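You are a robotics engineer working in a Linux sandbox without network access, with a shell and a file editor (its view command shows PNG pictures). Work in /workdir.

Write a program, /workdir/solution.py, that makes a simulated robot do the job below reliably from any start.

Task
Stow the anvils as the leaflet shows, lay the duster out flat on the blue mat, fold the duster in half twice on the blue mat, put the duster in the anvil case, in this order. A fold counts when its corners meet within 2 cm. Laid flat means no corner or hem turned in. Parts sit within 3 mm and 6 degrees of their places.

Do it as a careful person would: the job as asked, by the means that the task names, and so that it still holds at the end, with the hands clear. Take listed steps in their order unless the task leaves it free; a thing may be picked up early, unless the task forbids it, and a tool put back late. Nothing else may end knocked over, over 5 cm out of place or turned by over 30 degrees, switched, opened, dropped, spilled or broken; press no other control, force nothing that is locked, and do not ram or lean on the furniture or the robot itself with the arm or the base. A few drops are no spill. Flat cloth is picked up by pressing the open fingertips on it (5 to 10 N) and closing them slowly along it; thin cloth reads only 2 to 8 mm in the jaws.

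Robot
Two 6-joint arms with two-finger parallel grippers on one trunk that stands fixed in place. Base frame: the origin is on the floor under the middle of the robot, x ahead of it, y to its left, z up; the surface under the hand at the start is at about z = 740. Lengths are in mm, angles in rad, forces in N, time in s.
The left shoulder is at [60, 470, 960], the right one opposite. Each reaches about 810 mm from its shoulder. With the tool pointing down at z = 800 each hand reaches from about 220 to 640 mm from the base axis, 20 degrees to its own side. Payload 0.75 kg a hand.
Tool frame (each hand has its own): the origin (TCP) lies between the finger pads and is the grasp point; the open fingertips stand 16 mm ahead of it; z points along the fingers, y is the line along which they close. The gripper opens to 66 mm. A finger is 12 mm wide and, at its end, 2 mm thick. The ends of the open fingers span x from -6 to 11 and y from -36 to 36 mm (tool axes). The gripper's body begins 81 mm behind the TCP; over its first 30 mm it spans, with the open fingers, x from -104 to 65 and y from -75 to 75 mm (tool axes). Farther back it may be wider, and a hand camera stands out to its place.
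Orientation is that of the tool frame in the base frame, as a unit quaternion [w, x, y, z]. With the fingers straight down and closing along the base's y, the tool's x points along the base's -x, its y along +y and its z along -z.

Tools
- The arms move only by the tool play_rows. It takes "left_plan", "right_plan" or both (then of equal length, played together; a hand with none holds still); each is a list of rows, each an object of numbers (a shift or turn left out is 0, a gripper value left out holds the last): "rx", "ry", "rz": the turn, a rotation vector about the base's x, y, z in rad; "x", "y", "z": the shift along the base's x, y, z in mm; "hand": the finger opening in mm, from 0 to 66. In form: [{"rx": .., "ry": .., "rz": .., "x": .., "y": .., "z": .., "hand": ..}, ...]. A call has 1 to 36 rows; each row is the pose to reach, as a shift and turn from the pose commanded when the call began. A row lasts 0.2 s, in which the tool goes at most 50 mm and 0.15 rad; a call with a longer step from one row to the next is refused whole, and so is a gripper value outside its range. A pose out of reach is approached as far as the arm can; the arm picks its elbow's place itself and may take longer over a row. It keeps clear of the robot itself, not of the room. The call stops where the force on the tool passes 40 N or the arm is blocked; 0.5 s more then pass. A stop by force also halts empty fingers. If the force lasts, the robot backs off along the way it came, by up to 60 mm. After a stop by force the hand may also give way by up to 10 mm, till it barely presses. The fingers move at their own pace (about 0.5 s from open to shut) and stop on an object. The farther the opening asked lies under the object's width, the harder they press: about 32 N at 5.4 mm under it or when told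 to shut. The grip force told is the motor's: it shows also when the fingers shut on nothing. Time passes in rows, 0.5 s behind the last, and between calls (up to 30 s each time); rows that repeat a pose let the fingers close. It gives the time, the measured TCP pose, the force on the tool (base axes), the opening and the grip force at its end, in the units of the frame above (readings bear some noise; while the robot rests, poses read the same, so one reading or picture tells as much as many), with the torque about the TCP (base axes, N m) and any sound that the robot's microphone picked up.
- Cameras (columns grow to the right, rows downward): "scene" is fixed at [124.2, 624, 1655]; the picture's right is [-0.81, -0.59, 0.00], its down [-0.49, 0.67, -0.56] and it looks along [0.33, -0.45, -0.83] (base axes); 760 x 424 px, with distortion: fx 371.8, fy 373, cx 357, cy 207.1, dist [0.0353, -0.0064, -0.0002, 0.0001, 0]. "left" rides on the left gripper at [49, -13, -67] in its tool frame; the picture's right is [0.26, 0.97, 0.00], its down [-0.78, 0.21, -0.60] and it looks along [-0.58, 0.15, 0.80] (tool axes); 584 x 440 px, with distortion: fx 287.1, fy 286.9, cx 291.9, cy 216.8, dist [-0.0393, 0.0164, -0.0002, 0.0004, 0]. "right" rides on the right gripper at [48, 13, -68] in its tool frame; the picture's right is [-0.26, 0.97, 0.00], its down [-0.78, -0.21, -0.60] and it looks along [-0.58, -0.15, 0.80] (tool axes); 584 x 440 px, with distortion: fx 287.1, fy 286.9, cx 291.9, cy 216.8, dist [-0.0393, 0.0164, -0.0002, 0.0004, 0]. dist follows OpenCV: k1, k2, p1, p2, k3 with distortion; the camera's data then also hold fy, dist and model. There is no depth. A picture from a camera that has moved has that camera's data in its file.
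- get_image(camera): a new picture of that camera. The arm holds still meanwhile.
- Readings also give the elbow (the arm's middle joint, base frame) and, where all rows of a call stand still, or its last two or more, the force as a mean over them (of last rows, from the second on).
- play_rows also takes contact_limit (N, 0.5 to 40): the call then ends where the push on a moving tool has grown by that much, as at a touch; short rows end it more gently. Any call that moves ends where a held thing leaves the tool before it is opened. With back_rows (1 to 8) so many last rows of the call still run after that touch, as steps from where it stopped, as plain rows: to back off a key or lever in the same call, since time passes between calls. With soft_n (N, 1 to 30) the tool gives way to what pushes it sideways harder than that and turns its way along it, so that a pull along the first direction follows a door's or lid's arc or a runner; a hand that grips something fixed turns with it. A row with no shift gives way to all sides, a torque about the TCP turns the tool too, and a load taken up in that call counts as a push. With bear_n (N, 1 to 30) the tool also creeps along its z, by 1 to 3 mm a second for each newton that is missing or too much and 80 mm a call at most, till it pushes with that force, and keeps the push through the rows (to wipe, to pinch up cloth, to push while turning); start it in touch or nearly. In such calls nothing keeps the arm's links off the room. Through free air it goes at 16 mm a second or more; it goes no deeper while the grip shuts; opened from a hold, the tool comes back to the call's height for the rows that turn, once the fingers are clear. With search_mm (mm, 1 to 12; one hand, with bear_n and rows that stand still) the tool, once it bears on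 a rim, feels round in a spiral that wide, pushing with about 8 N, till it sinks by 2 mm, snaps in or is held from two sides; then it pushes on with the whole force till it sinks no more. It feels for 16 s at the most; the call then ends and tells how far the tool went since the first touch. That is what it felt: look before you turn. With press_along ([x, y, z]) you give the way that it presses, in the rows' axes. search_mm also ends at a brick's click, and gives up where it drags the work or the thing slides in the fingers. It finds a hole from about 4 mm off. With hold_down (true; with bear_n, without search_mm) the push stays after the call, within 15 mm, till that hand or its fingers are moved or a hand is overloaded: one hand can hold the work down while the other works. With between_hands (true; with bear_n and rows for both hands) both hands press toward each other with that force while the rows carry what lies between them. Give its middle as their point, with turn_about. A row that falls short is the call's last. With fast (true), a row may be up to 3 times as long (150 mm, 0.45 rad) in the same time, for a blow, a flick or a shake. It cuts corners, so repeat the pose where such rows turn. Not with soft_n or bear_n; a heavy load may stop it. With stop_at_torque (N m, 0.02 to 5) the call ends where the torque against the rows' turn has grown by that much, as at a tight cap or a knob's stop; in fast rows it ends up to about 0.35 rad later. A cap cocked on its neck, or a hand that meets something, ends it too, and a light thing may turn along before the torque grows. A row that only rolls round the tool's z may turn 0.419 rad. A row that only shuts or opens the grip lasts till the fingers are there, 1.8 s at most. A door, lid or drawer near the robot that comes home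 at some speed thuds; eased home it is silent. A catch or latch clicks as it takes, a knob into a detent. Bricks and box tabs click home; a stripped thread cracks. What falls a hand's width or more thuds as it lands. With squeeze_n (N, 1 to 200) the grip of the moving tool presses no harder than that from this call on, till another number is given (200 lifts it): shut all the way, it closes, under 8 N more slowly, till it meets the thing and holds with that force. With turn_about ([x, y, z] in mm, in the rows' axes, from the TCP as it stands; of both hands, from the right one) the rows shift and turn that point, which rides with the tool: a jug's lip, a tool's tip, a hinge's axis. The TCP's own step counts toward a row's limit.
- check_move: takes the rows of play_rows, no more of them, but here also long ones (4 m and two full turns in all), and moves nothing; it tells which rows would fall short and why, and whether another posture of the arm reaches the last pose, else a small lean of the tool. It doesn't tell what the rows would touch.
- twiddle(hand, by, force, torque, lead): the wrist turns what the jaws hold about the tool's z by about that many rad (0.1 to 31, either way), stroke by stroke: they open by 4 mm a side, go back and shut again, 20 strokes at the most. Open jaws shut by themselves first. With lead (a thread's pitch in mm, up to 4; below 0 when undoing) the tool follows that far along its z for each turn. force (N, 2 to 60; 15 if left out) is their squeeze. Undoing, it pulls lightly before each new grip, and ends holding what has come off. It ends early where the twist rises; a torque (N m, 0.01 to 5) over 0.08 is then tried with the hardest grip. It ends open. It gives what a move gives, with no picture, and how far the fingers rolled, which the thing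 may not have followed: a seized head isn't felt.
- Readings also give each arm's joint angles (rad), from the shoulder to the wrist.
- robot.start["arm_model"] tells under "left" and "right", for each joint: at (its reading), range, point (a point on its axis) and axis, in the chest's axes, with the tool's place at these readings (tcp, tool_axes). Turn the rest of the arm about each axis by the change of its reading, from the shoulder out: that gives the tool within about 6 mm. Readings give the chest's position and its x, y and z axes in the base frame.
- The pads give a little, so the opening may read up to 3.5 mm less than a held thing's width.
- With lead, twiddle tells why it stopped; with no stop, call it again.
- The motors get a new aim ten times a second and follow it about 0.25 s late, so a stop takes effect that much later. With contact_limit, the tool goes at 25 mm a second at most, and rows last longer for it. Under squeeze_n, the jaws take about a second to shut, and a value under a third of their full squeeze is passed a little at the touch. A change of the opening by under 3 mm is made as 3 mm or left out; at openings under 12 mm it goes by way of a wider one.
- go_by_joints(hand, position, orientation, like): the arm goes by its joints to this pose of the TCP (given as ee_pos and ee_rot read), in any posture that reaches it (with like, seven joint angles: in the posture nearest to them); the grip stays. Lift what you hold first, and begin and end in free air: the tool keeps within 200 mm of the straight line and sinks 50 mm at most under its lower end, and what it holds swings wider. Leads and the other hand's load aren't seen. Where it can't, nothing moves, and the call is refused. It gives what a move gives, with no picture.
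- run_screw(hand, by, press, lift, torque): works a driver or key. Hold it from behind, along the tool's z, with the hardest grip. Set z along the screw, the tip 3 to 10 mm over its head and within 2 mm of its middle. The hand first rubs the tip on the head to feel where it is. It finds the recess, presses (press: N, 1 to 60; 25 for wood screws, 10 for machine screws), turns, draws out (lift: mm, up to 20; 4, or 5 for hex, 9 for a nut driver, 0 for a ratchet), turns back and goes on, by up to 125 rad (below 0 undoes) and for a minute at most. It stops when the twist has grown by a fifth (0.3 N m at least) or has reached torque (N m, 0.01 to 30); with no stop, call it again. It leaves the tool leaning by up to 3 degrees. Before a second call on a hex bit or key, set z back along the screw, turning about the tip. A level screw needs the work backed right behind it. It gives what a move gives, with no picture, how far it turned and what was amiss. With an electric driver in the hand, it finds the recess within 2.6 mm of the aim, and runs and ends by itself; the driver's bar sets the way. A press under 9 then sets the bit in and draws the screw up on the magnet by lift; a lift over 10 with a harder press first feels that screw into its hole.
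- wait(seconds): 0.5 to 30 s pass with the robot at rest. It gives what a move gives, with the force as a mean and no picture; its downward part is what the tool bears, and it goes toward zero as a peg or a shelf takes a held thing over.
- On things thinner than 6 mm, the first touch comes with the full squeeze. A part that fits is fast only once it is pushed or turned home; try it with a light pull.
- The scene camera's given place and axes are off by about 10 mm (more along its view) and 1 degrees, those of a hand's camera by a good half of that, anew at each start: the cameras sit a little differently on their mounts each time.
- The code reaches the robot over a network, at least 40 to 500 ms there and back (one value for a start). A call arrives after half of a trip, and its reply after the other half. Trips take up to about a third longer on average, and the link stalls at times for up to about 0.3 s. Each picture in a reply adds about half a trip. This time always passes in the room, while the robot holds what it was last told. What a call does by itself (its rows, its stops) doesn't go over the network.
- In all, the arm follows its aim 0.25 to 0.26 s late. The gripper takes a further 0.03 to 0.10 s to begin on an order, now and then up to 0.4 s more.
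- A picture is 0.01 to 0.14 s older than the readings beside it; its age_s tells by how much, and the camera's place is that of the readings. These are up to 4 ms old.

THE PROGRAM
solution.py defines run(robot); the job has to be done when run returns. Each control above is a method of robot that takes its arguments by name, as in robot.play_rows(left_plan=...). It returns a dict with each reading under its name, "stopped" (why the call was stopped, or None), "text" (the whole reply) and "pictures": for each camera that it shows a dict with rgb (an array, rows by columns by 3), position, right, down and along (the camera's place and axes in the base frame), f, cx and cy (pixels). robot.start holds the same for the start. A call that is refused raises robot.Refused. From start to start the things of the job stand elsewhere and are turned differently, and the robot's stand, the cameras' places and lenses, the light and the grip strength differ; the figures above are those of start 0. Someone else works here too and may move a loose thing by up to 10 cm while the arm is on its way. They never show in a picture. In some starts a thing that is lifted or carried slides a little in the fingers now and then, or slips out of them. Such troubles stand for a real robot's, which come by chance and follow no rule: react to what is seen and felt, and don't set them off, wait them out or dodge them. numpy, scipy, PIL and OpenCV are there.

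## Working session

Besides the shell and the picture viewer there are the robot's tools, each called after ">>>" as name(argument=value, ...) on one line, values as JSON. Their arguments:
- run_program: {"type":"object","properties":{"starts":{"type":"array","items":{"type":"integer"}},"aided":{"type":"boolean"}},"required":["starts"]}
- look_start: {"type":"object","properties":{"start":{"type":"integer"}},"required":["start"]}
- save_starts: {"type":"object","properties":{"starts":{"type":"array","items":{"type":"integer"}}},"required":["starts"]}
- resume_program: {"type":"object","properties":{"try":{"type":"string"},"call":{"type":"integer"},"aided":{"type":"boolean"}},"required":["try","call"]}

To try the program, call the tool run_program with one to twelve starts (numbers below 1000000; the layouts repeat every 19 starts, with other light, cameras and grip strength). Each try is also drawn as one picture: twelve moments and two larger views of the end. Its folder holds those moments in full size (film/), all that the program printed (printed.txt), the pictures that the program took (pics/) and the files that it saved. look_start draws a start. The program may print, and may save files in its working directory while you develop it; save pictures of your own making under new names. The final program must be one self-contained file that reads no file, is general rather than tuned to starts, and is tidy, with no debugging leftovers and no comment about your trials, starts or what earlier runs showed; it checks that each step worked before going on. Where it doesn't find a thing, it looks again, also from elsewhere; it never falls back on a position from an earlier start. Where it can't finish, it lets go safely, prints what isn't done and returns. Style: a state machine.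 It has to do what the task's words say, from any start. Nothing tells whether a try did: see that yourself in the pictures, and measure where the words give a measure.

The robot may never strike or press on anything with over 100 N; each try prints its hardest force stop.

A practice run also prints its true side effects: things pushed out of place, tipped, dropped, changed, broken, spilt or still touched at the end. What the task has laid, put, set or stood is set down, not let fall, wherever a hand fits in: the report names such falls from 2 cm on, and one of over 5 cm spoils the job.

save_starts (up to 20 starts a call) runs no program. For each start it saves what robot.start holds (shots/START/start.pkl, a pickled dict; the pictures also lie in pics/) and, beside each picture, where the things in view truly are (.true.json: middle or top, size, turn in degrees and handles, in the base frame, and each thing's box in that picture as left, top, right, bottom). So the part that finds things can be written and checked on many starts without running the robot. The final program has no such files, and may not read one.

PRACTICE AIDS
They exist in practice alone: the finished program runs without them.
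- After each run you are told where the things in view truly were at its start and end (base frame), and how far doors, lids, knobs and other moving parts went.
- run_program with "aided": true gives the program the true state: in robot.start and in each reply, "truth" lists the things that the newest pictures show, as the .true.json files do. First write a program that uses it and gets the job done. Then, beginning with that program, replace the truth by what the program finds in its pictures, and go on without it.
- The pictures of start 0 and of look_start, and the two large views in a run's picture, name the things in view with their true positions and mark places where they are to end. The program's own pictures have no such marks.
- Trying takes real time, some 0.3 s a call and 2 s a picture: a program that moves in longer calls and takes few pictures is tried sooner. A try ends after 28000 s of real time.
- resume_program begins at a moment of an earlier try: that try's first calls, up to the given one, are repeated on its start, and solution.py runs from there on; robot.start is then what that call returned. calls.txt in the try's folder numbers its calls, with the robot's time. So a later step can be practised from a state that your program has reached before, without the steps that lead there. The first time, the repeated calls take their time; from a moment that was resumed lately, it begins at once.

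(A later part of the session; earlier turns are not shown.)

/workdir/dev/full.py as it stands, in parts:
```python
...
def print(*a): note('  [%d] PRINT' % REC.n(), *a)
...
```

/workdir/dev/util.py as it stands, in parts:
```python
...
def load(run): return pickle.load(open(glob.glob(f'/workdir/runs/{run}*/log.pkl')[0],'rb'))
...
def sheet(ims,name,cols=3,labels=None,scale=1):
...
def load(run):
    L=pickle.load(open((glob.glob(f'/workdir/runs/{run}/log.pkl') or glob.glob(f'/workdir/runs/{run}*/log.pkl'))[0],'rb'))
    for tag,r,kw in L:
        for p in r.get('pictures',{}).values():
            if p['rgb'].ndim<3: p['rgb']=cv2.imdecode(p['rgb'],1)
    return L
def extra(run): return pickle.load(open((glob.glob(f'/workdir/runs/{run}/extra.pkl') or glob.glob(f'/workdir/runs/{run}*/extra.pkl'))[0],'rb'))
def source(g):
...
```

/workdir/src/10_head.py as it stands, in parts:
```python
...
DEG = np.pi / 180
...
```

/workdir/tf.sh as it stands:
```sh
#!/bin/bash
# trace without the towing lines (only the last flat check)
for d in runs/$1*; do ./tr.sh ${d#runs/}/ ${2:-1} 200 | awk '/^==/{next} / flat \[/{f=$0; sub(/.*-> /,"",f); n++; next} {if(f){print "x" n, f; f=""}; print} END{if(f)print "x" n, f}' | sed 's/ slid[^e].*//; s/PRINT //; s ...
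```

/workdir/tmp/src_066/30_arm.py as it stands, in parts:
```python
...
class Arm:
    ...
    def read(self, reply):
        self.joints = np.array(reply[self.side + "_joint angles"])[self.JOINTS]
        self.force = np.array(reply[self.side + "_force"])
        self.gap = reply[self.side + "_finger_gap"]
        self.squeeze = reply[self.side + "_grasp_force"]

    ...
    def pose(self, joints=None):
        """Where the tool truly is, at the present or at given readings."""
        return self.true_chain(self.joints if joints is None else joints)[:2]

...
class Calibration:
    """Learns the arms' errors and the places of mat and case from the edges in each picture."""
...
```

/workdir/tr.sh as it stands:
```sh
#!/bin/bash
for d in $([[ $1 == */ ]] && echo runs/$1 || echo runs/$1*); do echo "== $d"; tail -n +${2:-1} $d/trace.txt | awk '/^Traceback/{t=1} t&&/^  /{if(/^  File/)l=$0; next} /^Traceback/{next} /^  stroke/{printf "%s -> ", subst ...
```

>>> run_program(starts=[81,82,84,88,89,85,92,80,83,87,94,78], aided=true)

```text
start 81: the program ran to its end; ended at 250 s after 123 calls; force stops 0; side effects: none; picture: runs/067_start81/film.png
truly, at the start (base frame, mm): flat anvil middle [332.0, 170.0, 760.0], turned -62.0 degrees; vee anvil middle [402.0, 379.0, 763.0], turned 86.0 degrees; ball anvil middle [464.0, 398.0, 765.0], turned 91.0 degrees; spot anvil middle [292.0, 108.0, 767.0], turned -96.0 degrees; duster middle [427.0, -396.0, 741.0], its own corners [[284.0, -545.0, 741.0], [565.0, -540.0, 742.0], [565.0, -256.0, 743.0], [284.0, -261.0, 743.0]], 100% lying open; blue mat top [485.0, -125.0, 742.0], turned -90.0 degrees; anvil case top [488.0, 195.0, 748.0], turned -90.0 degrees; anvil case middle [525.0, 195.0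, 760.0], turned -90.0 degrees
truly, at the end (base frame, mm): flat anvil middle [332.0, 170.0, 760.0], turned -62.0 degrees; vee anvil middle [402.0, 379.0, 763.0], turned 86.0 degrees; ball anvil middle [464.0, 398.0, 765.0], turned 91.0 degrees; spot anvil middle [292.0, 108.0, 767.0], turned -96.0 degrees; duster middle [531.0, -66.0, 749.0], its own corners [[611.0, -3.0, 763.0], [578.0, -19.0, 743.0], [575.0, -16.0, 743.0], [608.0, -2.0, 743.0]], 26% lying open; blue mat top [485.0, -125.0, 742.0], turned -90.0 degrees; anvil case top [488.0, 195.0, 748.0], turned -90.0 degrees; anvil case middle [525.0, 195.0, 760.0], turned -90.0 degrees

start 82: the program ran to its end; ended at 361 s after 183 calls; force stops 0; side effects: none; picture: runs/067_start82/film.png
truly, at the start (base frame, mm): flat anvil middle [343.0, 164.0, 760.0], turned -93.0 degrees; vee anvil middle [349.0, 400.0, 763.0], turned 170.0 degrees; ball anvil middle [328.0, 241.0, 765.0], turned -102.0 degrees; spot anvil middle [299.0, 110.0, 767.0], turned -85.0 degrees; duster middle [524.0, -404.0, 741.0], its own corners [[336.0, -491.0, 741.0], [600.0, -587.0, 734.0], [702.0, -324.0, 741.0], [439.0, -227.0, 743.0]], 100% lying open; blue mat top [485.0, -125.0, 742.0], turned -90.0 degrees; anvil case top [488.0, 195.0, 748.0], turned -90.0 degrees; anvil case middle [525.0, 195.0, 760.0], turned -90.0 degrees
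truly, at the end (base frame, mm): flat anvil middle [343.0, 164.0, 760.0], turned -93.0 degrees; spot anvil middle [299.0, 110.0, 767.0], turned -85.0 degrees; duster middle [516.0, -77.0, 749.0], its own corners [[585.0, -15.0, 755.0], [570.0, -12.0, 743.0], [573.0, -11.0, 744.0], [588.0, -23.0, 748.0]], 25% lying open; blue mat top [485.0, -125.0, 742.0], turned -90.0 degrees; anvil case middle [525.0, 195.0, 760.0], turned -90.0 degrees

start 84: the program ran to its end; ended at 298 s after 153 calls; force stops 0; side effects: none; picture: runs/067_start84/film.png
truly, at the start (base frame, mm): flat anvil middle [300.0, 152.0, 760.0], turned -82.0 degrees; vee anvil middle [372.0, 379.0, 763.0], turned -30.0 degrees; ball anvil middle [335.0, 251.0, 765.0], turned 136.0 degrees; spot anvil middle [295.0, 94.0, 767.0], turned 74.0 degrees; duster middle [537.0, -457.0, 738.0], its own corners [[441.0, -576.0, 667.0], [709.0, -558.0, 742.0], [630.0, -286.0, 743.0], [361.0, -370.0, 741.0]], 96% lying open; blue mat top [485.0, -125.0, 742.0], turned -90.0 degrees; anvil case top [488.0, 195.0, 748.0], turned -90.0 degrees; anvil case middle [525.0, 195.0, 760.0], turned -90.0 degrees
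truly, at the end (base frame, mm): flat anvil middle [300.0, 152.0, 760.0], turned -82.0 degrees; vee anvil middle [372.0, 379.0, 763.0], turned -30.0 degrees; ball anvil middle [335.0, 251.0, 765.0], turned 136.0 degrees; spot anvil middle [295.0, 94.0, 767.0], turned 74.0 degrees; duster middle [520.0, -64.0, 750.0], its own corners [[591.0, -6.0, 766.0], [576.0, -30.0, 743.0], [579.0, -20.0, 750.0], [596.0, -21.0, 751.0]], 25% lying open; blue mat top [485.0, -125.0, 742.0], turned -90.0 degrees; anvil case top [488.0, 195.0, 748.0], turned -90.0 degrees; anvil case middle [525.0, 195.0, 760.0], turned -90.0 degrees

start 88: the program ran to its end; ended at 292 s after 154 calls; force stops 0; side effects: none; picture: runs/067_start88/film.png
truly, at the start (base frame, mm): flat anvil middle [311.0, 203.0, 760.0], turned -113.0 degrees; vee anvil middle [361.0, 377.0, 763.0], turned -47.0 degrees; ball anvil middle [484.0, 415.0, 765.0], turned 87.0 degrees; spot anvil middle [315.0, 99.0, 767.0], turned -71.0 degrees; duster middle [481.0, -409.0, 741.0], its own corners [[334.0, -554.0, 741.0], [616.0, -556.0, 742.0], [623.0, -273.0, 743.0], [341.0, -270.0, 743.0]], 100% lying open; blue mat top [485.0, -125.0, 742.0], turned -90.0 degrees; anvil case top [488.0, 195.0, 748.0], turned -90.0 degrees; anvil case middle [525.0, 195.0, 760.0], turned -90.0 degrees
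truly, at the end (base frame, mm): flat anvil middle [311.0, 203.0, 760.0], turned -113.0 degrees; vee anvil middle [361.0, 377.0, 763.0], turned -47.0 degrees; ball anvil middle [484.0, 415.0, 765.0], turned 87.0 degrees; spot anvil middle [315.0, 99.0, 767.0], turned -71.0 degrees; duster middle [521.0, -70.0, 750.0], its own corners [[595.0, -25.0, 743.0], [571.0, -37.0, 743.0], [581.0, -29.0, 744.0], [590.0, -21.0, 743.0]], 25% lying open; blue mat top [485.0, -125.0, 742.0], turned -90.0 degrees; anvil case top [488.0, 195.0, 748.0], turned -90.0 degrees; anvil case middle [525.0, 195.0, 760.0], turned -90.0 degrees

start 89: the program ran to its end; ended at 285 s after 146 calls; force stops 0; side effects: none; picture: runs/067_start89/film.png
truly, at the start (base frame, mm): flat anvil middle [312.0, 223.0, 760.0], turned -93.0 degrees; vee anvil middle [310.0, 330.0, 763.0], turned 54.0 degrees; ball anvil middle [324.0, 406.0, 765.0], turned -50.0 degrees; spot anvil middle [292.0, 152.0, 767.0], turned -79.0 degrees; duster middle [540.0, -427.0, 734.0], its own corners [[354.0, -520.0, 733.0], [618.0, -519.0, 637.0], [718.0, -351.0, 741.0], [452.0, -257.0, 745.0]], 88% lying open; blue mat top [485.0, -75.0, 742.0], turned -90.0 degrees; anvil case top [488.0, 245.0, 748.0], turned -90.0 degrees; anvil case middle [525.0, 245.0, 760.0], turned -90.0 degrees
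truly, at the end (base frame, mm): flat anvil middle [312.0, 223.0, 760.0], turned -93.0 degrees; vee anvil middle [310.0, 330.0, 763.0], turned 54.0 degrees; ball anvil middle [324.0, 406.0, 765.0], turned -50.0 degrees; duster middle [478.0, 238.0, 753.0], its own corners [[545.0, 304.0, 767.0], [543.0, 297.0, 749.0], [541.0, 299.0, 750.0], [551.0, 297.0, 766.0]], 26% lying open; blue mat top [485.0, -75.0, 742.0], turned -90.0 degrees; anvil case top [488.0, 245.0, 748.0], turned -90.0 degrees; anvil case middle [525.0, 245.0, 760.0], turned -90.0 degrees

start 85: the program ran to its end; ended at 284 s after 155 calls; force stops 0; side effects: none; picture: runs/067_start85/film.png
truly, at the start (base frame, mm): flat anvil middle [342.0, 278.0, 760.0], turned -99.0 degrees; vee anvil middle [309.0, 383.0, 763.0], turned 5.0 degrees; ball anvil middle [470.0, 454.0, 765.0], turned 21.0 degrees; spot anvil middle [347.0, 214.0, 767.0], turned -99.0 degrees; duster middle [445.0, -344.0, 740.0], its own corners [[287.0, -476.0, 734.0], [566.0, -481.0, 705.0], [598.0, -221.0, 744.0], [317.0, -195.0, 743.0]], 100% lying open; blue mat top [485.0, -25.0, 742.0], turned -90.0 degrees; anvil case top [488.0, 295.0, 748.0], turned -90.0 degrees; anvil case middle [525.0, 295.0, 760.0], turned -90.0 degrees; brass test panel middle [697.0, 630.0, 810.0], turned -90.0 degrees; red terminal nut middle [620.0, 645.0, 751.0], turned 90.0 degrees
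truly, at the end (base frame, mm): flat anvil middle [342.0, 278.0, 760.0], turned -99.0 degrees; vee anvil middle [309.0, 383.0, 763.0], turned 5.0 degrees; ball anvil middle [470.0, 454.0, 765.0], turned 21.0 degrees; spot anvil middle [347.0, 214.0, 767.0], turned -99.0 degrees; duster middle [527.0, -1.0, 751.0], its own corners [[599.0, 56.0, 768.0], [552.0, 33.0, 743.0], [583.0, 54.0, 743.0], [607.0, 53.0, 761.0]], 26% lying open; blue mat top [485.0, -25.0, 742.0], turned -90.0 degrees; anvil case top [488.0, 295.0, 748.0], turned -90.0 degrees; anvil case middle [525.0, 295.0, 760.0], turned -90.0 degrees

start 92: the program ran to its end; ended at 295 s after 156 calls; force stops 0; side effects: none; picture: runs/067_start92/film.png
truly, at the start (base frame, mm): flat anvil middle [348.0, 309.0, 760.0], turned -92.0 degrees; vee anvil middle [470.0, 465.0, 763.0], turned -107.0 degrees; ball anvil middle [310.0, 400.0, 765.0], turned -49.0 degrees; spot anvil middle [354.0, 219.0, 767.0], turned -111.0 degrees; duster middle [484.0, -308.0, 741.0], its own corners [[316.0, -428.0, 741.0], [594.0, -475.0, 741.0], [645.0, -196.0, 743.0], [368.0, -149.0, 743.0]], 100% lying open; blue mat top [485.0, -25.0, 742.0], turned -90.0 degrees; anvil case top [488.0, 295.0, 748.0], turned -90.0 degrees; anvil case middle [525.0, 295.0, 760.0], turned -90.0 degrees
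truly, at the end (base frame, mm): flat anvil middle [348.0, 309.0, 760.0], turned -92.0 degrees; vee anvil middle [470.0, 465.0, 763.0], turned -107.0 degrees; ball anvil middle [310.0, 400.0, 765.0], turned -49.0 degrees; spot anvil middle [354.0, 219.0, 767.0], turned -111.0 degrees; duster middle [521.0, -5.0, 750.0], its own corners [[583.0, 60.0, 773.0], [582.0, 55.0, 743.0], [581.0, 44.0, 744.0], [585.0, 62.0, 753.0]], 25% lying open; blue mat top [485.0, -25.0, 742.0], turned -90.0 degrees; anvil case top [488.0, 295.0, 748.0], turned -90.0 degrees; anvil case middle [525.0, 295.0, 760.0], turned -90.0 degrees

start 80: the program ran to its end; ended at 275 s after 144 calls; force stops 0; side effects: none; picture: runs/067_start80/film.png
truly, at the start (base frame, mm): flat anvil middle [435.0, 460.0, 760.0], turned 37.0 degrees; vee anvil middle [289.0, 445.0, 763.0], turned -110.0 degrees; ball anvil middle [347.0, 379.0, 765.0], turned 53.0 degrees; spot anvil middle [327.0, 255.0, 767.0], turned 136.0 degrees; duster middle [494.0, -366.0, 736.0], its own corners [[322.0, -475.0, 722.0], [598.0, -470.0, 666.0], [658.0, -262.0, 741.0], [382.0, -207.0, 744.0]], 92% lying open; blue mat top [485.0, -25.0, 742.0], turned -90.0 degrees; anvil case top [488.0, 295.0, 748.0], turned -90.0 degrees; anvil case middle [525.0, 295.0, 760.0], turned -90.0 degrees; brass test panel middle [697.0, 630.0, 810.0], turned -90.0 degrees; red terminal nut middle [620.0, 645.0, 751.0], turned 90.0 degrees; end cap middle [560.0, 680.0, 749.0], turned 90.0 degrees; brass test panel middle [697.0, 680.0, 810.0], turned -90.0 degrees
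truly, at the end (base frame, mm): flat anvil middle [435.0, 460.0, 760.0], turned 37.0 degrees; vee anvil middle [289.0, 445.0, 763.0], turned -110.0 degrees; ball anvil middle [347.0, 379.0, 765.0], turned 53.0 degrees; spot anvil middle [327.0, 255.0, 767.0], turned 136.0 degrees; duster middle [422.0, -41.0, 743.0], its own corners [[275.0, -183.0, 743.0], [554.0, -190.0, 744.0], [564.0, 92.0, 743.0], [285.0, 99.0, 743.0]], 100% lying open; blue mat top [485.0, -25.0, 742.0], turned -90.0 degrees; anvil case top [488.0, 295.0, 748.0], turned -90.0 degrees; anvil case middle [525.0, 295.0, 760.0], turned -90.0 degrees

start 83: the program ran to its end; ended at 333 s after 154 calls; force stops 1, the hardest at 40 N; side effects: none; picture: runs/067_start83/film.png
truly, at the start (base frame, mm): flat anvil middle [291.0, 264.0, 760.0], turned -109.0 degrees; vee anvil middle [445.0, 455.0, 763.0], turned -130.0 degrees; ball anvil middle [340.0, 328.0, 765.0], turned 49.0 degrees; spot anvil middle [307.0, 194.0, 767.0], turned -101.0 degrees; duster middle [468.0, -336.0, 740.0], its own corners [[348.0, -487.0, 708.0], [625.0, -459.0, 742.0], [584.0, -179.0, 743.0], [306.0, -224.0, 743.0]], 100% lying open; blue mat top [485.0, -25.0, 742.0], turned -90.0 degrees; anvil case top [488.0, 295.0, 748.0], turned -90.0 degrees; anvil case middle [525.0, 295.0, 760.0], turned -90.0 degrees; brass test panel middle [697.0, 630.0, 810.0], turned -90.0 degrees; red terminal nut middle [620.0, 645.0, 751.0], turned 90.0 degrees
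truly, at the end (base frame, mm): vee anvil middle [445.0, 455.0, 763.0], turned -130.0 degrees; duster middle [510.0, -4.0, 748.0], its own corners [[569.0, 65.0, 755.0], [577.0, 62.0, 743.0], [576.0, 65.0, 745.0], [575.0, 57.0, 754.0]], 27% lying open; blue mat top [485.0, -25.0, 742.0], turned -90.0 degrees; anvil case top [488.0, 295.0, 748.0], turned -90.0 degrees; anvil case middle [525.0, 295.0, 760.0], turned -90.0 degrees

start 87: the program ran to its end; ended at 339 s after 174 calls; force stops 0; side effects: none; picture: runs/067_start87/film.png
truly, at the start (base frame, mm): flat anvil middle [415.0, 562.0, 760.0], turned 56.0 degrees; vee anvil middle [343.0, 468.0, 763.0], turned -107.0 degrees; ball anvil middle [346.0, 268.0, 765.0], turned 86.0 degrees; spot anvil middle [280.0, 283.0, 767.0], turned 21.0 degrees; duster middle [440.0, -310.0, 738.0], its own corners [[270.0, -426.0, 729.0], [547.0, -422.0, 675.0], [602.0, -202.0, 741.0], [325.0, -152.0, 743.0]], 96% lying open; blue mat top [485.0, 25.0, 742.0], turned -90.0 degrees; anvil case top [488.0, 345.0, 748.0], turned -90.0 degrees; anvil case middle [525.0, 345.0, 760.0], turned -90.0 degrees
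truly, at the end (base frame, mm): flat anvil middle [415.0, 562.0, 760.0], turned 56.0 degrees; vee anvil middle [343.0, 468.0, 763.0], turned -107.0 degrees; ball anvil middle [346.0, 268.0, 765.0], turned 86.0 degrees; spot anvil middle [280.0, 283.0, 767.0], turned 21.0 degrees; duster middle [519.0, 55.0, 750.0], its own corners [[582.0, 103.0, 771.0], [578.0, 116.0, 743.0], [589.0, 120.0, 746.0], [584.0, 114.0, 751.0]], 26% lying open; blue mat top [485.0, 25.0, 742.0], turned -90.0 degrees; anvil case top [488.0, 345.0, 748.0], turned -90.0 degrees; anvil case middle [525.0, 345.0, 760.0], turned -90.0 degrees

start 94: the program ran to its end; ended at 270 s after 133 calls; force stops 0; side effects: none; picture: runs/067_start94/film.png
truly, at the start (base frame, mm): flat anvil middle [304.0, 293.0, 760.0], turned -167.0 degrees; vee anvil middle [319.0, 435.0, 763.0], turned -145.0 degrees; ball anvil middle [399.0, 439.0, 765.0], turned 133.0 degrees; spot anvil middle [320.0, 231.0, 767.0], turned -116.0 degrees; duster middle [464.0, -344.0, 739.0], its own corners [[270.0, -417.0, 741.0], [524.0, -475.0, 670.0], [649.0, -280.0, 741.0], [393.0, -161.0, 743.0]], 100% lying open; blue mat top [485.0, -25.0, 742.0], turned -90.0 degrees; anvil case top [488.0, 295.0, 748.0], turned -90.0 degrees; anvil case middle [525.0, 295.0, 760.0], turned -90.0 degrees
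truly, at the end (base frame, mm): flat anvil middle [304.0, 293.0, 760.0], turned -167.0 degrees; duster middle [484.0, -91.0, 743.0], its own corners [[320.0, -213.0, 743.0], [596.0, -257.0, 742.0], [641.0, 23.0, 743.0], [364.0, 66.0, 743.0]], 100% lying open; blue mat top [485.0, -25.0, 742.0], turned -90.0 degrees; anvil case top [488.0, 295.0, 748.0], turned -90.0 degrees; anvil case middle [525.0, 295.0, 760.0], turned -90.0 degrees

start 78: the program ran to its end; ended at 373 s after 188 calls; force stops 0; side effects: none; picture: runs/067_start78/film.png
truly, at the start (base frame, mm): flat anvil middle [375.0, 476.0, 760.0], turned 47.0 degrees; vee anvil middle [310.0, 388.0, 763.0], turned 111.0 degrees; ball anvil middle [336.0, 327.0, 765.0], turned -101.0 degrees; spot anvil middle [309.0, 252.0, 767.0], turned 49.0 degrees; duster middle [557.0, -354.0, 739.0], its own corners [[395.0, -478.0, 727.0], [673.0, -474.0, 687.0], [713.0, -237.0, 741.0], [434.0, -202.0, 743.0]], 98% lying open; blue mat top [485.0, -25.0, 742.0], turned -90.0 degrees; anvil case top [488.0, 295.0, 748.0], turned -90.0 degrees; anvil case middle [525.0, 295.0, 760.0], turned -90.0 degrees; brass test panel middle [697.0, 630.0, 810.0], turned -90.0 degrees; red terminal nut middle [620.0, 645.0, 751.0], turned 90.0 degrees
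truly, at the end (base frame, mm): flat anvil middle [375.0, 476.0, 760.0], turned 47.0 degrees; vee anvil middle [310.0, 388.0, 763.0], turned 111.0 degrees; ball anvil middle [336.0, 327.0, 765.0], turned -101.0 degrees; spot anvil middle [309.0, 252.0, 767.0], turned 49.0 degrees; duster middle [488.0, 285.0, 756.0], its own corners [[547.0, 361.0, 763.0], [544.0, 351.0, 749.0], [548.0, 358.0, 749.0], [552.0, 354.0, 756.0]], 24% lying open; blue mat top [485.0, -25.0, 742.0], turned -90.0 degrees; anvil case top [488.0, 295.0, 748.0], turned -90.0 degrees; anvil case middle [525.0, 295.0, 760.0], turned -90.0 degrees
```

```bash
cd /workdir; ./tf.sh 067 1 100
```

```text
layout 2 deep=48
x9 109 flat [397 397] 76.1 [436 -60] -0 t0 
127 first 38.6 D-A [4 4] C-B [2 -13] 
157 second 18.5 [515 -7] 2 [2 -13 1] [-1 -2 12] [-4 -7 10] t22 MAX 16 
 pinched 6.8 [5 -4] [5 -7] [-4 9]
 freed CDA-B [4 -8 0] [9 -2 9] [4 -10 18] MAX 21
183 stowed 18.0 [487 286] 4 [4 -7 0] [8 -3 7] [3 -10 14] t35 MAX 17 
layout 4 deep=48
x11 136 flat [398 395] 76.3 [420 -47] -2 t0 
layout 5
x5 53 flat [401 392] 76.0 [438 -81] 0 t2 
72 first 38.0 D-A [6 6] C-B [3 -3] 
 [93] CLOSE {'left case': 6}
99 second 19.5 [539 -67] 2 [-3 0 1] [34 12 0] [13 -0 14] t23 MAX 39 
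 pinched 3.6 [-1 9] [42 -6] [34 22]
119 stowed 18.5 [539 -65] -5 [-3 -3 0] [30 -17 0] [33 -16 20] t23 MAX 43 
layout 6 deep=48
x6 70 flat [398 396] 76.3 [416 -108] -3 t2 
l [122 121] 40@58 -> [82] CLOSE {'left case': 3}
x9 108 flat [402 392] 75.9 [444 -75] -1 t6 
128 first 38.6 D-A [4 3] C-B [3 -3] 
 [152] CLOSE {'left case': 4}
158 second 18.6 [522 -69] 3 [3 -2 2] [7 3 7] [-2 1 15] t28 MAX 15 
 pinched 3.2 [3 2] [14 9] [9 4]
179 stowed 16.9 [517 -80] -5 [3 -1 1] [18 11 5] [15 3 12] t29 MAX 22 
layout 7
x9 93 flat [397 396] 76.3 [437 -62] 1 t0 
111 first 38.6 D-A [3 3] C-B [2 -3] 
138 second 18.8 [519 -11] 1 [-1 -5 1] [-3 4 11] [-9 -4 11] t24 MAX 15 
 [148] Hitch in stow_duster: stopped in row 2 (left hand): the force on the tool passed its limit at
148 let_go check_stowed
150 stowed 17.8 [514 -11] 1 [-1 -3 2] [-2 5 11] [-8 -3 12] t25 MAX 15 
layout 8
x8 81 flat [401 392] 76.0 [455 -75] 0 t2 
101 first 38.3 D-A [3 5] C-B [2 -4] 
 [123] CLOSE {'left case': 1}
129 second 18.9 [530 -64] -2 [3 -3 1] [15 12 7] [-3 0 16] t27 MAX 23 
 pinched 6.0 [-0 -1] [17 -6] [-1 0]
149 stowed 17.6 [533 -57] -9 [3 -10 7] [20 -9 8] [15 -24 23] t27 MAX 36 
layout 9 deep=48
x8 85 flat [397 395] 76.1 [453 -79] -0 t0 
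101 first 38.7 D-A [4 2] C-B [2 -3] 
129 second 18.8 [532 -10] -6 [0 -4 1] [21 13 12] [7 11 18] t32 MAX 29 
 hangs 3.9 [21 -4] [45 -3] [32 11]
151 stowed 18.1 [536 -3] -10 [31 -21 0] [55 -20 18] [47 -23 25] t31 MAX 61 
layout 11 deep=48
x10 101 flat [398 395] 76.3 [440 67] -1 t0 
120 first 38.6 D-A [11 -6] C-B [8 -5] 
147 second 19.4 [514 59] 0 [7 -4 1] [-3 4 4] [-12 6 19] t24 MAX 28 
 hangs 5.2 [4 -6] [-4 -7] [-7 2]
170 stowed 17.9 [517 62] -4 [11 -4 3] [6 2 8] [4 13 28] t27 MAX 31 
layout 12 deep=48
x5 64 flat [395 396] 75.7 [435 -104] -3 t0 
l [122 121] 30@57 -> [76] CLOSE {'left case': 5}
 [77] CLOSE {'left case': 4}
x6 78 flat [400 392] 75.8 [458 -77] -1 t4 
99 first 38.3 D-A [9 -0] C-B [9 6] 
127 second 19.3 [536 -67] 1 [8 5 1] [12 10 0] [21 7 5] t23 MAX 23 
 pinched 5.2 [8 -2] [18 -11] [34 -13]
148 stowed 17.6 [534 -62] -9 [10 -8 1] [19 -16 0] [24 -12 0] t21 MAX 27 
layout 13
x6 67 flat [396 395] 76.1 [445 -79] -2 t0 
86 first 38.8 D-A [3 2] C-B [2 -4] 
115 second 19.2 [529 -36] 2 [-1 -6 1] [6 -2 12] [-2 -6 15] t36 MAX 16 
 pinched 7.3 [-3 1] [-13 0] [-4 12]
 freed CDA-B [-2 -1 1] [1 3 24] [-0 -2 27] MAX 27
141 stowed 19.7 [483 239] -4 [-2 -2 1] [8 -0 17] [2 -7 18] t31 MAX 19 
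layout 16
x5 56 flat [388 394] 74.2 [491 -105] -21 t13 
r [-125 -106] 31@-155 -> 60 smooth_duster check_flat
x8 91 flat [396 395] 76.1 [442 -62] -1 t0 
107 first 38.6 D-A [-0 3] C-B [-1 -6] 
133 second 18.2 [524 -5] -0 [-2 -7 1] [-5 -4 16] [-9 -3 14] t24 MAX 17 
 pinched 4.2 [-5 16] [-3 6] [-6 36]
153 stowed 17.2 [526 -4] -3 [-1 11 1] [3 -7 10] [1 -5 30] t29 MAX 33 
layout 18
x3 34 flat [398 388] 75.1 [485 -246] -23 t12 
r [-114 123] 30@113 -> 38 smooth_duster check_flat
x11 127 flat [396 396] 75.9 [478 -101] -10 t1 
```

```bash
cd /workdir && cat > dev/bite.py <<'E'
import sys,re; sys.path.insert(0,'dev')
from util import *
source(globals()); ims=[];lab=[]
for d in sorted(sum((glob.glob('runs/'+a+'*') for a in sys.argv[1:]),[])):
    t=open(d+'/trace.txt').read(); m=re.search(r'^(\d+) second_fold',t,re.M)
    if not m or 'corner=1' in t: continue
    L=load(d[5:]); n=int(m.group(1)); X=extra(d[5:])
    w=[i for i in range(n,len(L)) if L[i][0]=='wait' or L[i][1]['stopped'] and 'force' in L[i][1]['stopped']]
    if not w: continue
    w=w[0]; j=max(a for a in X if isinstance(a,int) and a<w); c=Calibration(L[0][1]); c.state[:]=X[j]['state']; a=c.arms['left']; out=[]
    for i in range(j+1,w+(L[w][0]!='wait')):
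        a.read(L[i][1]); p,A=a.pose(); lo=lambda s:min((p+A@(x,s*a.gap/2,16) for x in(-2,10)),key=lambda q:q[2])
        inn,o=lo(-1),lo(1)
        if 'hand' not in L[i][2]['left_plan'][0]: y0=inn[1]; out=[]
        out.append('%2.0f:%+3.0f %.0f/%.0f F%+.0f,%.0f'%(a.gap,inn[1]-y0,inn[2]-742,o[2]-742,a.force[1],a.force[2]))
    print(d[5:8],d[-2:],'tilt %.0f sq %.0f'%(np.arcsin(A[0,2])/DEG,L[w][1]['left_grasp_force']),' | '.join(out))
    for i in range(w,min(w+4,len(L))):
        if 'left' in L[i][1].get('pictures',{}): ims.append(L[i][1]['pictures']['left']['rgb'][:300]); lab.append(d[-2:]+' %.1f'%L[i][1].get('left_finger_gap',a.gap)); break
sheet(ims,'tmp/a.png',3,lab,0.8)
E
python dev/bite.py 066 067
```

```text
066 60 tilt 7 sq 15 50: +0 7/1 F-5,9 | 47: -2 7/1 F+11,7 | 38: +1 6/1 F-8,2 | 31: -3 7/1 F+3,-2 | 22: -2 7/1 F-8,1 | 12: +1 6/1 F-4,3 |  7: -7 8/5 F+8,8
066 71 tilt 21 sq 10 50: +0 7/2 F-3,11 | 46: +2 7/2 F+3,9 | 37: +7 7/2 F+7,10 | 29: +9 7/2 F-3,9 | 20: +3 8/3 F+0,8 | 12: -0 8/4 F+2,8 |  3:-10 4/4 F-2,7
066 72 tilt 31 sq 22 50: +0 7/1 F-5,10 | 47: +2 6/1 F+12,14 | 37: +3 6/1 F-6,4 | 30: -1 6/1 F-1,11 | 20: +1 7/1 F+2,-0 | 12: -5 6/2 F+3,1 |  8: -8 8/5 F+10,5
066 74 tilt 32 sq 16 50: +0 7/1 F+2,11 | 47: +3 6/1 F+11,13 | 40: +6 5/0 F+5,19 | 31: +3 7/1 F+7,19 | 23: +0 6/0 F+6,20 | 13: -0 6/1 F+1,1 |  8: -9 6/4 F+12,5
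067 78 tilt 11 sq 21 58: +0 7/0 F-11,8 | 55: +1 6/-0 F+3,10 | 46: -1 7/0 F-3,8 | 37: +0 5/-1 F-6,11 | 28: -1 6/-0 F+3,11 | 20: -3 5/0 F+3,10 | 12: -3 5/1 F-4,10 |  7: -4 4/1 F+14,10
067 81 tilt 34 sq 27 52: +0 6/-1 F-2,9 | 49: -2 8/-0 F-2,12 | 41: +1 7/-1 F+2,10 | 32: -1 8/0 F+6,9 | 25: -2 7/-0 F+2,12 | 16: -3 7/1 F+0,8 |  4: -1 5/3 F+5,9
067 82 tilt 35 sq 23 58: +0 8/0 F-3,11 | 55: -3 9/1 F+2,11 | 46: -0 9/1 F+3,11 | 39: -1 8/-0 F-4,9 | 28: -1 8/1 F+0,7 | 22: -2 7/1 F-1,6 | 14: -2 6/1 F+1,11 |  4: +1 6/5 F-7,7
067 83 tilt 13 sq 1 52: +0 7/1 F-11,8 | 50: +2 7/1 F-2,14 | 41: +1 7/1 F+16,13 | 32: +2 7/1 F-6,3
067 84 tilt 31 sq 33 52: +0 7/0 F-6,9 | 48: -3 8/0 F+1,9 | 40: -4 8/-0 F-2,10 | 32: -2 7/0 F-2,7 | 23: -5 7/1 F-10,5 | 16: -2 6/1 F-6,-0 |  6: -2 4/1 F-2,6
067 85 tilt 15 sq 30 58: +0 6/-0 F-10,9 | 55: +2 8/1 F-4,10 | 46: -1 7/0 F+15,8 | 37: -1 7/1 F-4,11 | 28: +2 6/1 F-2,-2 | 21:-11 11/5 F+0,1 | 13: -3 8/4 F+10,1 |  4: -2 9/7 F+9,5
067 87 tilt 1 sq 19 58: +0 6/0 F-8,11 | 54: +3 6/1 F+15,11 | 46: +3 6/1 F+7,14 | 39: +5 6/1 F+11,14 | 30:-11 7/1 F+3,0 | 21: -5 7/1 F-10,-1 | 12: -3 7/2 F-9,-3 |  5: -3 10/9 F+11,4
067 88 tilt 34 sq 33 58: +0 10/1 F-6,10 | 54: -2 11/2 F-6,5 | 46: -1 10/1 F-4,4 | 38: -1 10/1 F-5,4 | 30: +1 9/1 F+2,7 | 22: -1 8/1 F+14,9 | 13: -1 6/1 F+2,13 |  5: -9 6/4 F-2,8
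067 89 tilt 28 sq 18 52: +0 7/0 F-9,9 | 48: -4 8/1 F-5,0 | 40: -3 8/1 F+13,5 | 32: -1 7/1 F+10,7 | 22: +1 6/1 F-8,3 | 14: +0 5/1 F-8,3 |  8: -3 4/1 F+13,10
067 92 tilt 17 sq 33 52: +0 6/1 F+0,8 | 48: -1 6/0 F-9,3 | 40: -6 8/2 F-5,-1 | 31: -3 7/1 F+13,3 | 25: -3 7/0 F-13,1 | 14: +1 5/0 F-9,1 |  4: -5 9/7 F+13,8
```

View /workdir/tmp/a.png

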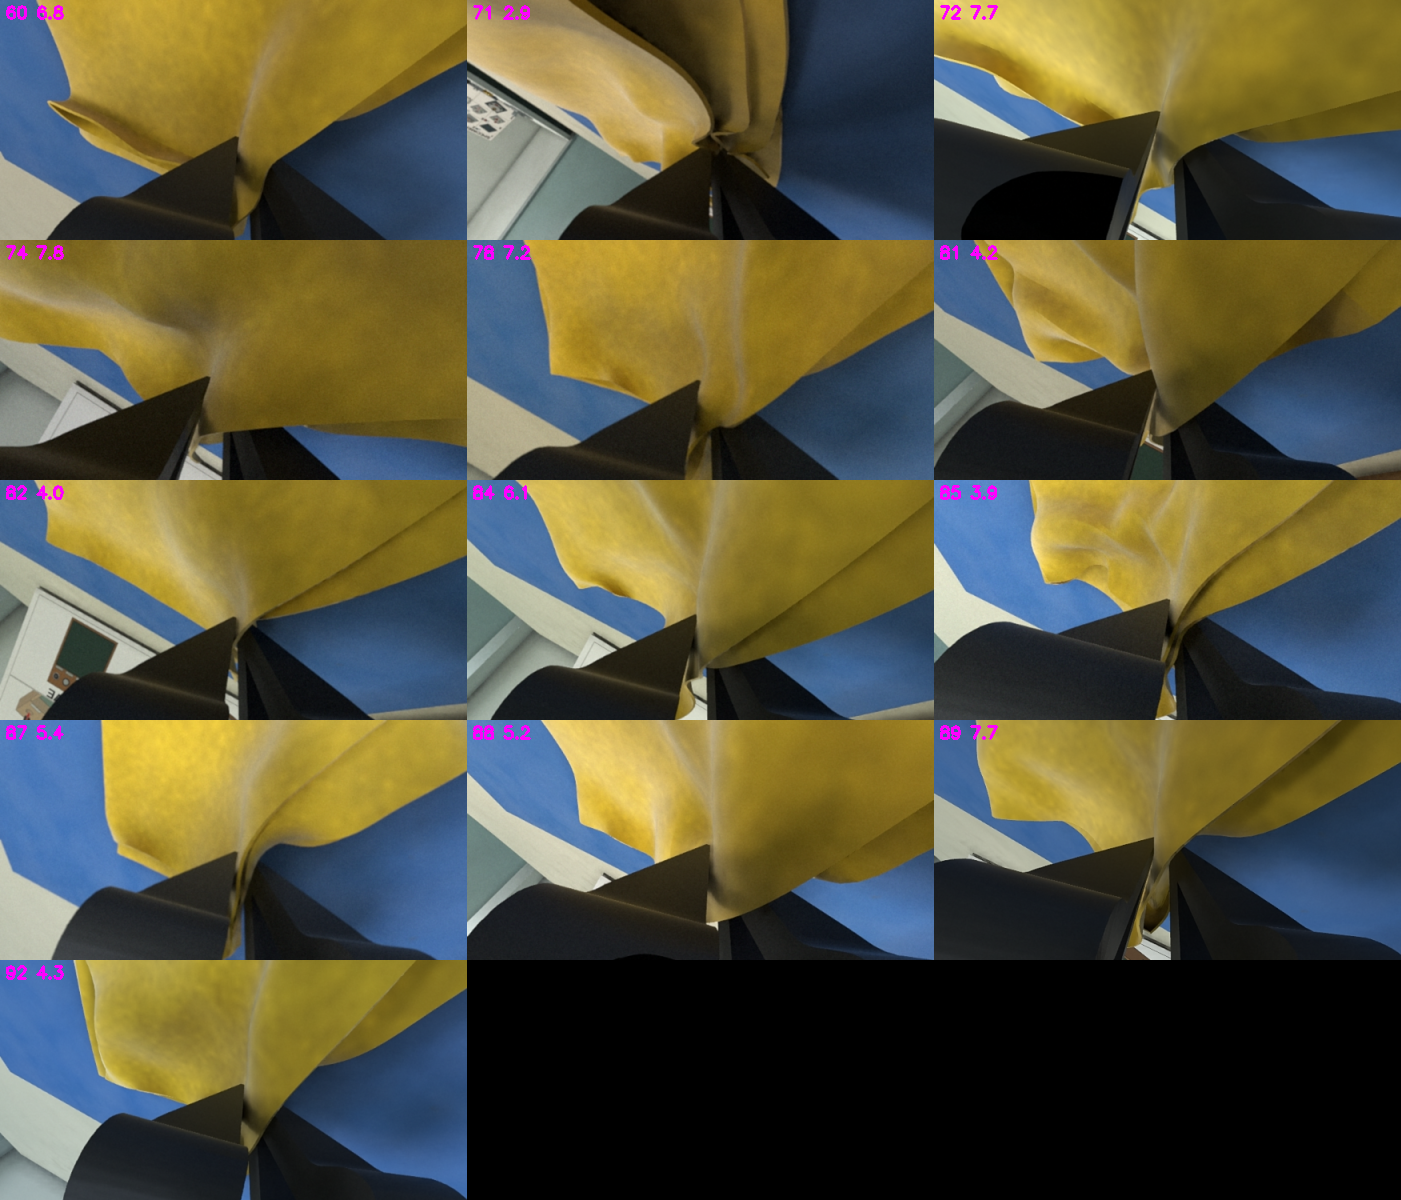

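```bash
cd /workdir && for d in runs/05[6-9]* runs/06[0-3]*; do grep -q stowed $d/trace.txt && (echo -n "${d:5:3} "; grep -E "^layout|second_fold|stowed" $d/trace.txt | awk '/^layout/{l=$0} /second_fold/&&/\[/{s=$0} / stowed/&&!t{t=$0} END{sub(/.*second_fold/,"",s); sub(/.* stowed/,"",t); print l " |" s " ->" t}' | sed -E 's/\. +/ /g; s/\.\]/]/g; s/\[ +/[/g; s/  +/ /g; s/ [0-9]+\.[0-9] \[[-0-9 ]+\]//g; s/layout //' | cut -c1-170); done; sed -n '/def stow_duster/,/def check_stowed/p' tmp/src_063/60_duster.py
```

```text
056 10 shut=5 past=-17 | 6 [10 -8 2] [9 -7 8] [-12 -4 18] t19 MAX 27 -> -6 [10 -1 2] [11 -4 5] [-5 12 16] t31 MAX 25 
056 12 shut=0 past=4 | 3 [1 -7 1] [13 -10 0] [3 -2 17] t21 MAX 21 -> 4 [6 1 2] [22 -3 4] [4 0 16] t26 MAX 23 
056 3 shut=5 past=-17 | 1 [-1 -8 2] [2 -8 11] [-9 7 18] t19 MAX 23 -> -1 [0 7 3] [7 6 11] [-6 17 19] t30 MAX 26 
056 10 shut=0 past=-17 | -1 [-15 -8 0] [-5 -0 6] [-17 6 15] t30 MAX 23 -> -4 [-11 1 1] [2 4 6] [-14 11 16] t36 MAX 24 
056 12 shut=0 past=-17 | 1 [-2 -6 2] [-12 -8 4] [-21 5 15] t19 MAX 26 -> -3 [4 -1 3] [-6 -3 8] [-20 5 16] t28 MAX 28 
057 0 land=22 crimp=0 | 4 [-11 -5 3] [22 7 11] [3 10 18] t31 MAX 36 -> 16 [-11 -3 2] [21 19 7] [3 23 15] t39 MAX 39 
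057 1 land=22 | 1 [-3 1 2] [24 -1 0] [9 -5 1] t20 MAX 27 -> -10 [-1 11 2] [26 -0 0] [13 -3 1] t33 MAX 29 
057 11 | 1 [-4 6 2] [8 14 5] [-6 8 14] t22 MAX 18 -> 0 [3 21 2] [23 34 0] [10 29 15] t42 MAX 41 
057 14 land=22 | 6 [-6 -2 2] [8 -7 13] [-6 -2 15] t25 MAX 18 -> -8 [-6 1 3] [9 -7 11] [-6 3 15] t32 MAX 19 
057 15 | 3 [-0 3 2] [-1 -9 0] [19 2 11] t29 MAX 25 -> -9 [-1 4 3] [17 -14 14] [33 -5 14] t33 MAX 37 
057 17 | 4 [-16 -15 0] [66 30 0] [-41 9 17] t32 MAX 110 -> 13 [-9 -15 2] [60 20 0] [-34 7 17] t40 MAX 96 
057 2 | 5 [-2 -0 2] [6 -5 8] [-6 3 12] t28 MAX 15 -> -18 [9 10 -7] [16 1 -4] [2 15 2] t36 MAX 21 
057 4 land=22 | 5 [-5 1 2] [19 6 6] [3 5 16] t26 MAX 25 -> 1 [-5 -2 2] [20 -4 4] [2 2 16] t37 MAX 25 
057 5 | 3 [-2 1 2] [1 -4 3] [-9 0 16] t26 MAX 18 -> -11 [1 7 2] [3 -0 4] [1 21 17] t36 MAX 27 
057 6 land=22 | 2 [-12 -7 2] [13 -9 13] [-7 -9 15] t23 MAX 27 -> -4 [-13 -6 2] [13 -11 9] [-6 -8 15] t31 MAX 27 
057 8 | 6 [-2 -1 2] [10 6 10] [-7 13 16] t26 MAX 22 -> -2 [-1 3 2] [13 4 6] [-5 9 15] t34 MAX 21 
057 9 land=22 crimp=0 | 4 [-4 0 2] [24 -6 0] [-2 -7 18] t29 MAX 32 -> -14 [-1 8 2] [28 -5 0] [6 1 19] t39 MAX 32 
060 3 | 1 [-1 -1 1] [20 -2 0] [14 13 14] t20 MAX 24 -> 1 [4 19 2] [31 15 2] [20 28 15] t34 MAX 38 
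060 6 press=5.5 | 3 [1 -2 2] [14 4 2] [0 6 17] t26 MAX 21 -> -8 [1 -0 2] [9 -4 3] [-6 2 17] t36 MAX 21 
060 7 force=5 | -0 [2 -2 2] [8 -8 8] [0 1 17] t22 MAX 17 -> -9 [2 4 2] [10 -5 5] [0 2 17] t35 MAX 17 
060 10 | 4 [1 3 2] [11 3 2] [5 9 17] t29 MAX 20 -> -8 [5 12 2] [17 9 3] [9 20 19] t39 MAX 29 
060 12 force=5 press=5.5 | 5 [1 4 2] [35 -1 0] [6 11 14] t25 MAX 35 -> 13 [7 14 5] [118 88 13] [97 103 20] t46 MAX 147 
060 13 force=5 | 1 [5 3 0] [4 -8 3] [2 4 19] t24 MAX 20 -> -10 [14 18 0] [11 2 4] [9 14 19] t38 MAX 25 
060 14 | -1 [4 7 1] [9 -5 2] [4 6 16] t24 MAX 18 -> -8 [12 14 1] [17 1 1] [13 13 17] t34 MAX 25 
060 15 force=5 | 6 [15 30 2] [5 25 -1] [4 23 23] t23 MAX 34 -> -7 [25 15 -19] [13 5 -18] [21 19 -2] t34 MAX 35 
060 16 force=5 press=5.5 | 5 [21 41 0] [23 16 0] [32 35 9] t20 MAX 48 -> -9 [36 36 -17] [35 11 -17] [46 29 -9] t39 MAX 55 
060 17 | 4 [1 -1 2] [18 -3 6] [9 12 15] t21 MAX 21 -> -1 [3 1 2] [23 -5 9] [9 5 16] t26 MAX 25 
061  | 5 [-2 -0 2] [6 -5 8] [-6 3 12] t28 MAX 15 -> 25 [1 5 2] [1 -1 10] [-6 16 15] t35 MAX 23 
062  | 5 [-2 -0 2] [6 -5 8] [-6 3 12] t28 MAX 15 -> 9 [-0 1 3] [4 -6 9] [-17 -11 17] t40 MAX 26 
063  | 4 [-2 -0 2] [6 -5 8] [-6 3 12] t28 MAX 15 -> -18 [10 -1 0] [6 40 0] [25 32 0] t48 MAX 41 
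    def stow_duster(self):
        """Lift the duster by its second crease, and draw it into the case over the front wall."""
        arm, rig, case = self.left, self.rig, self.places.case
        outward, deep, gap = -toward(self.outline.yaw()), V.get('deep', 36), V.get('wide', 56)
        edge = self.outline.edge(self.middle + (0, V.get('lane', 8), 0), outward)
        _, axes = pinch_hold(arm, edge - deep * outward, -outward, -np.pi / 2)

        def bite(edge):
            return Bite(at_height(edge - deep * outward, MAT_TOP + 1), axes, outward, 4.0)

        rig.park(self.right)
        rig.reach(moved({arm: bite(edge).hold(gap)}, UP * 60), gap)
        closer = self.glance(arm, MAT_TOP + 12).edge(edge, outward)
        if length((closer - edge)[:2]) > 20:
            raise Hitch("the duster has moved")
        self.gather({arm: bite(closer)}, V.get('press', 3.5), creep=0.0)

        axes = tool_axes(case[2] - np.pi / 2, 8 * DEG)
        end = Bite(to_base(case, (46 - deep, 0, FELT_TOP + 10)), axes, toward(case[2]), 4.0)
        start = to_own(case, self.holds[arm][0])
        up = start + (6, 0, 40), start + (45, 0, 105), start + (60, 15, 165)
        over = (-170, -30, 168), (-180, 0, 124), (-130, 0, 113), (-78, 0, 88), (-28, 0, 52)
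        stages = [{arm: (to_base(case, point), self.holds[arm][1])} for point in up]
        stages += [{arm: (to_base(case, point) + UP * BENCH, axes)} for point in over]
        rig.carry(self.holds, *stages[:3], step=12)
        self.check_hold()
        rig.carry(*stages[2:5], step=16)
        rig.wait(1.0)
        self.check_hold()
        rig.carry(*stages[4:], {arm: end.hold(0)}, step=10)
        self.check_hold()
        self.holds, self.stage = {}, self.check_stowed
        self.work_fingers({arm: end}, [14, 20, 26], Counter())
        rig.rise([arm], 90)
        return self.stage

    def check_stowed(self):
```

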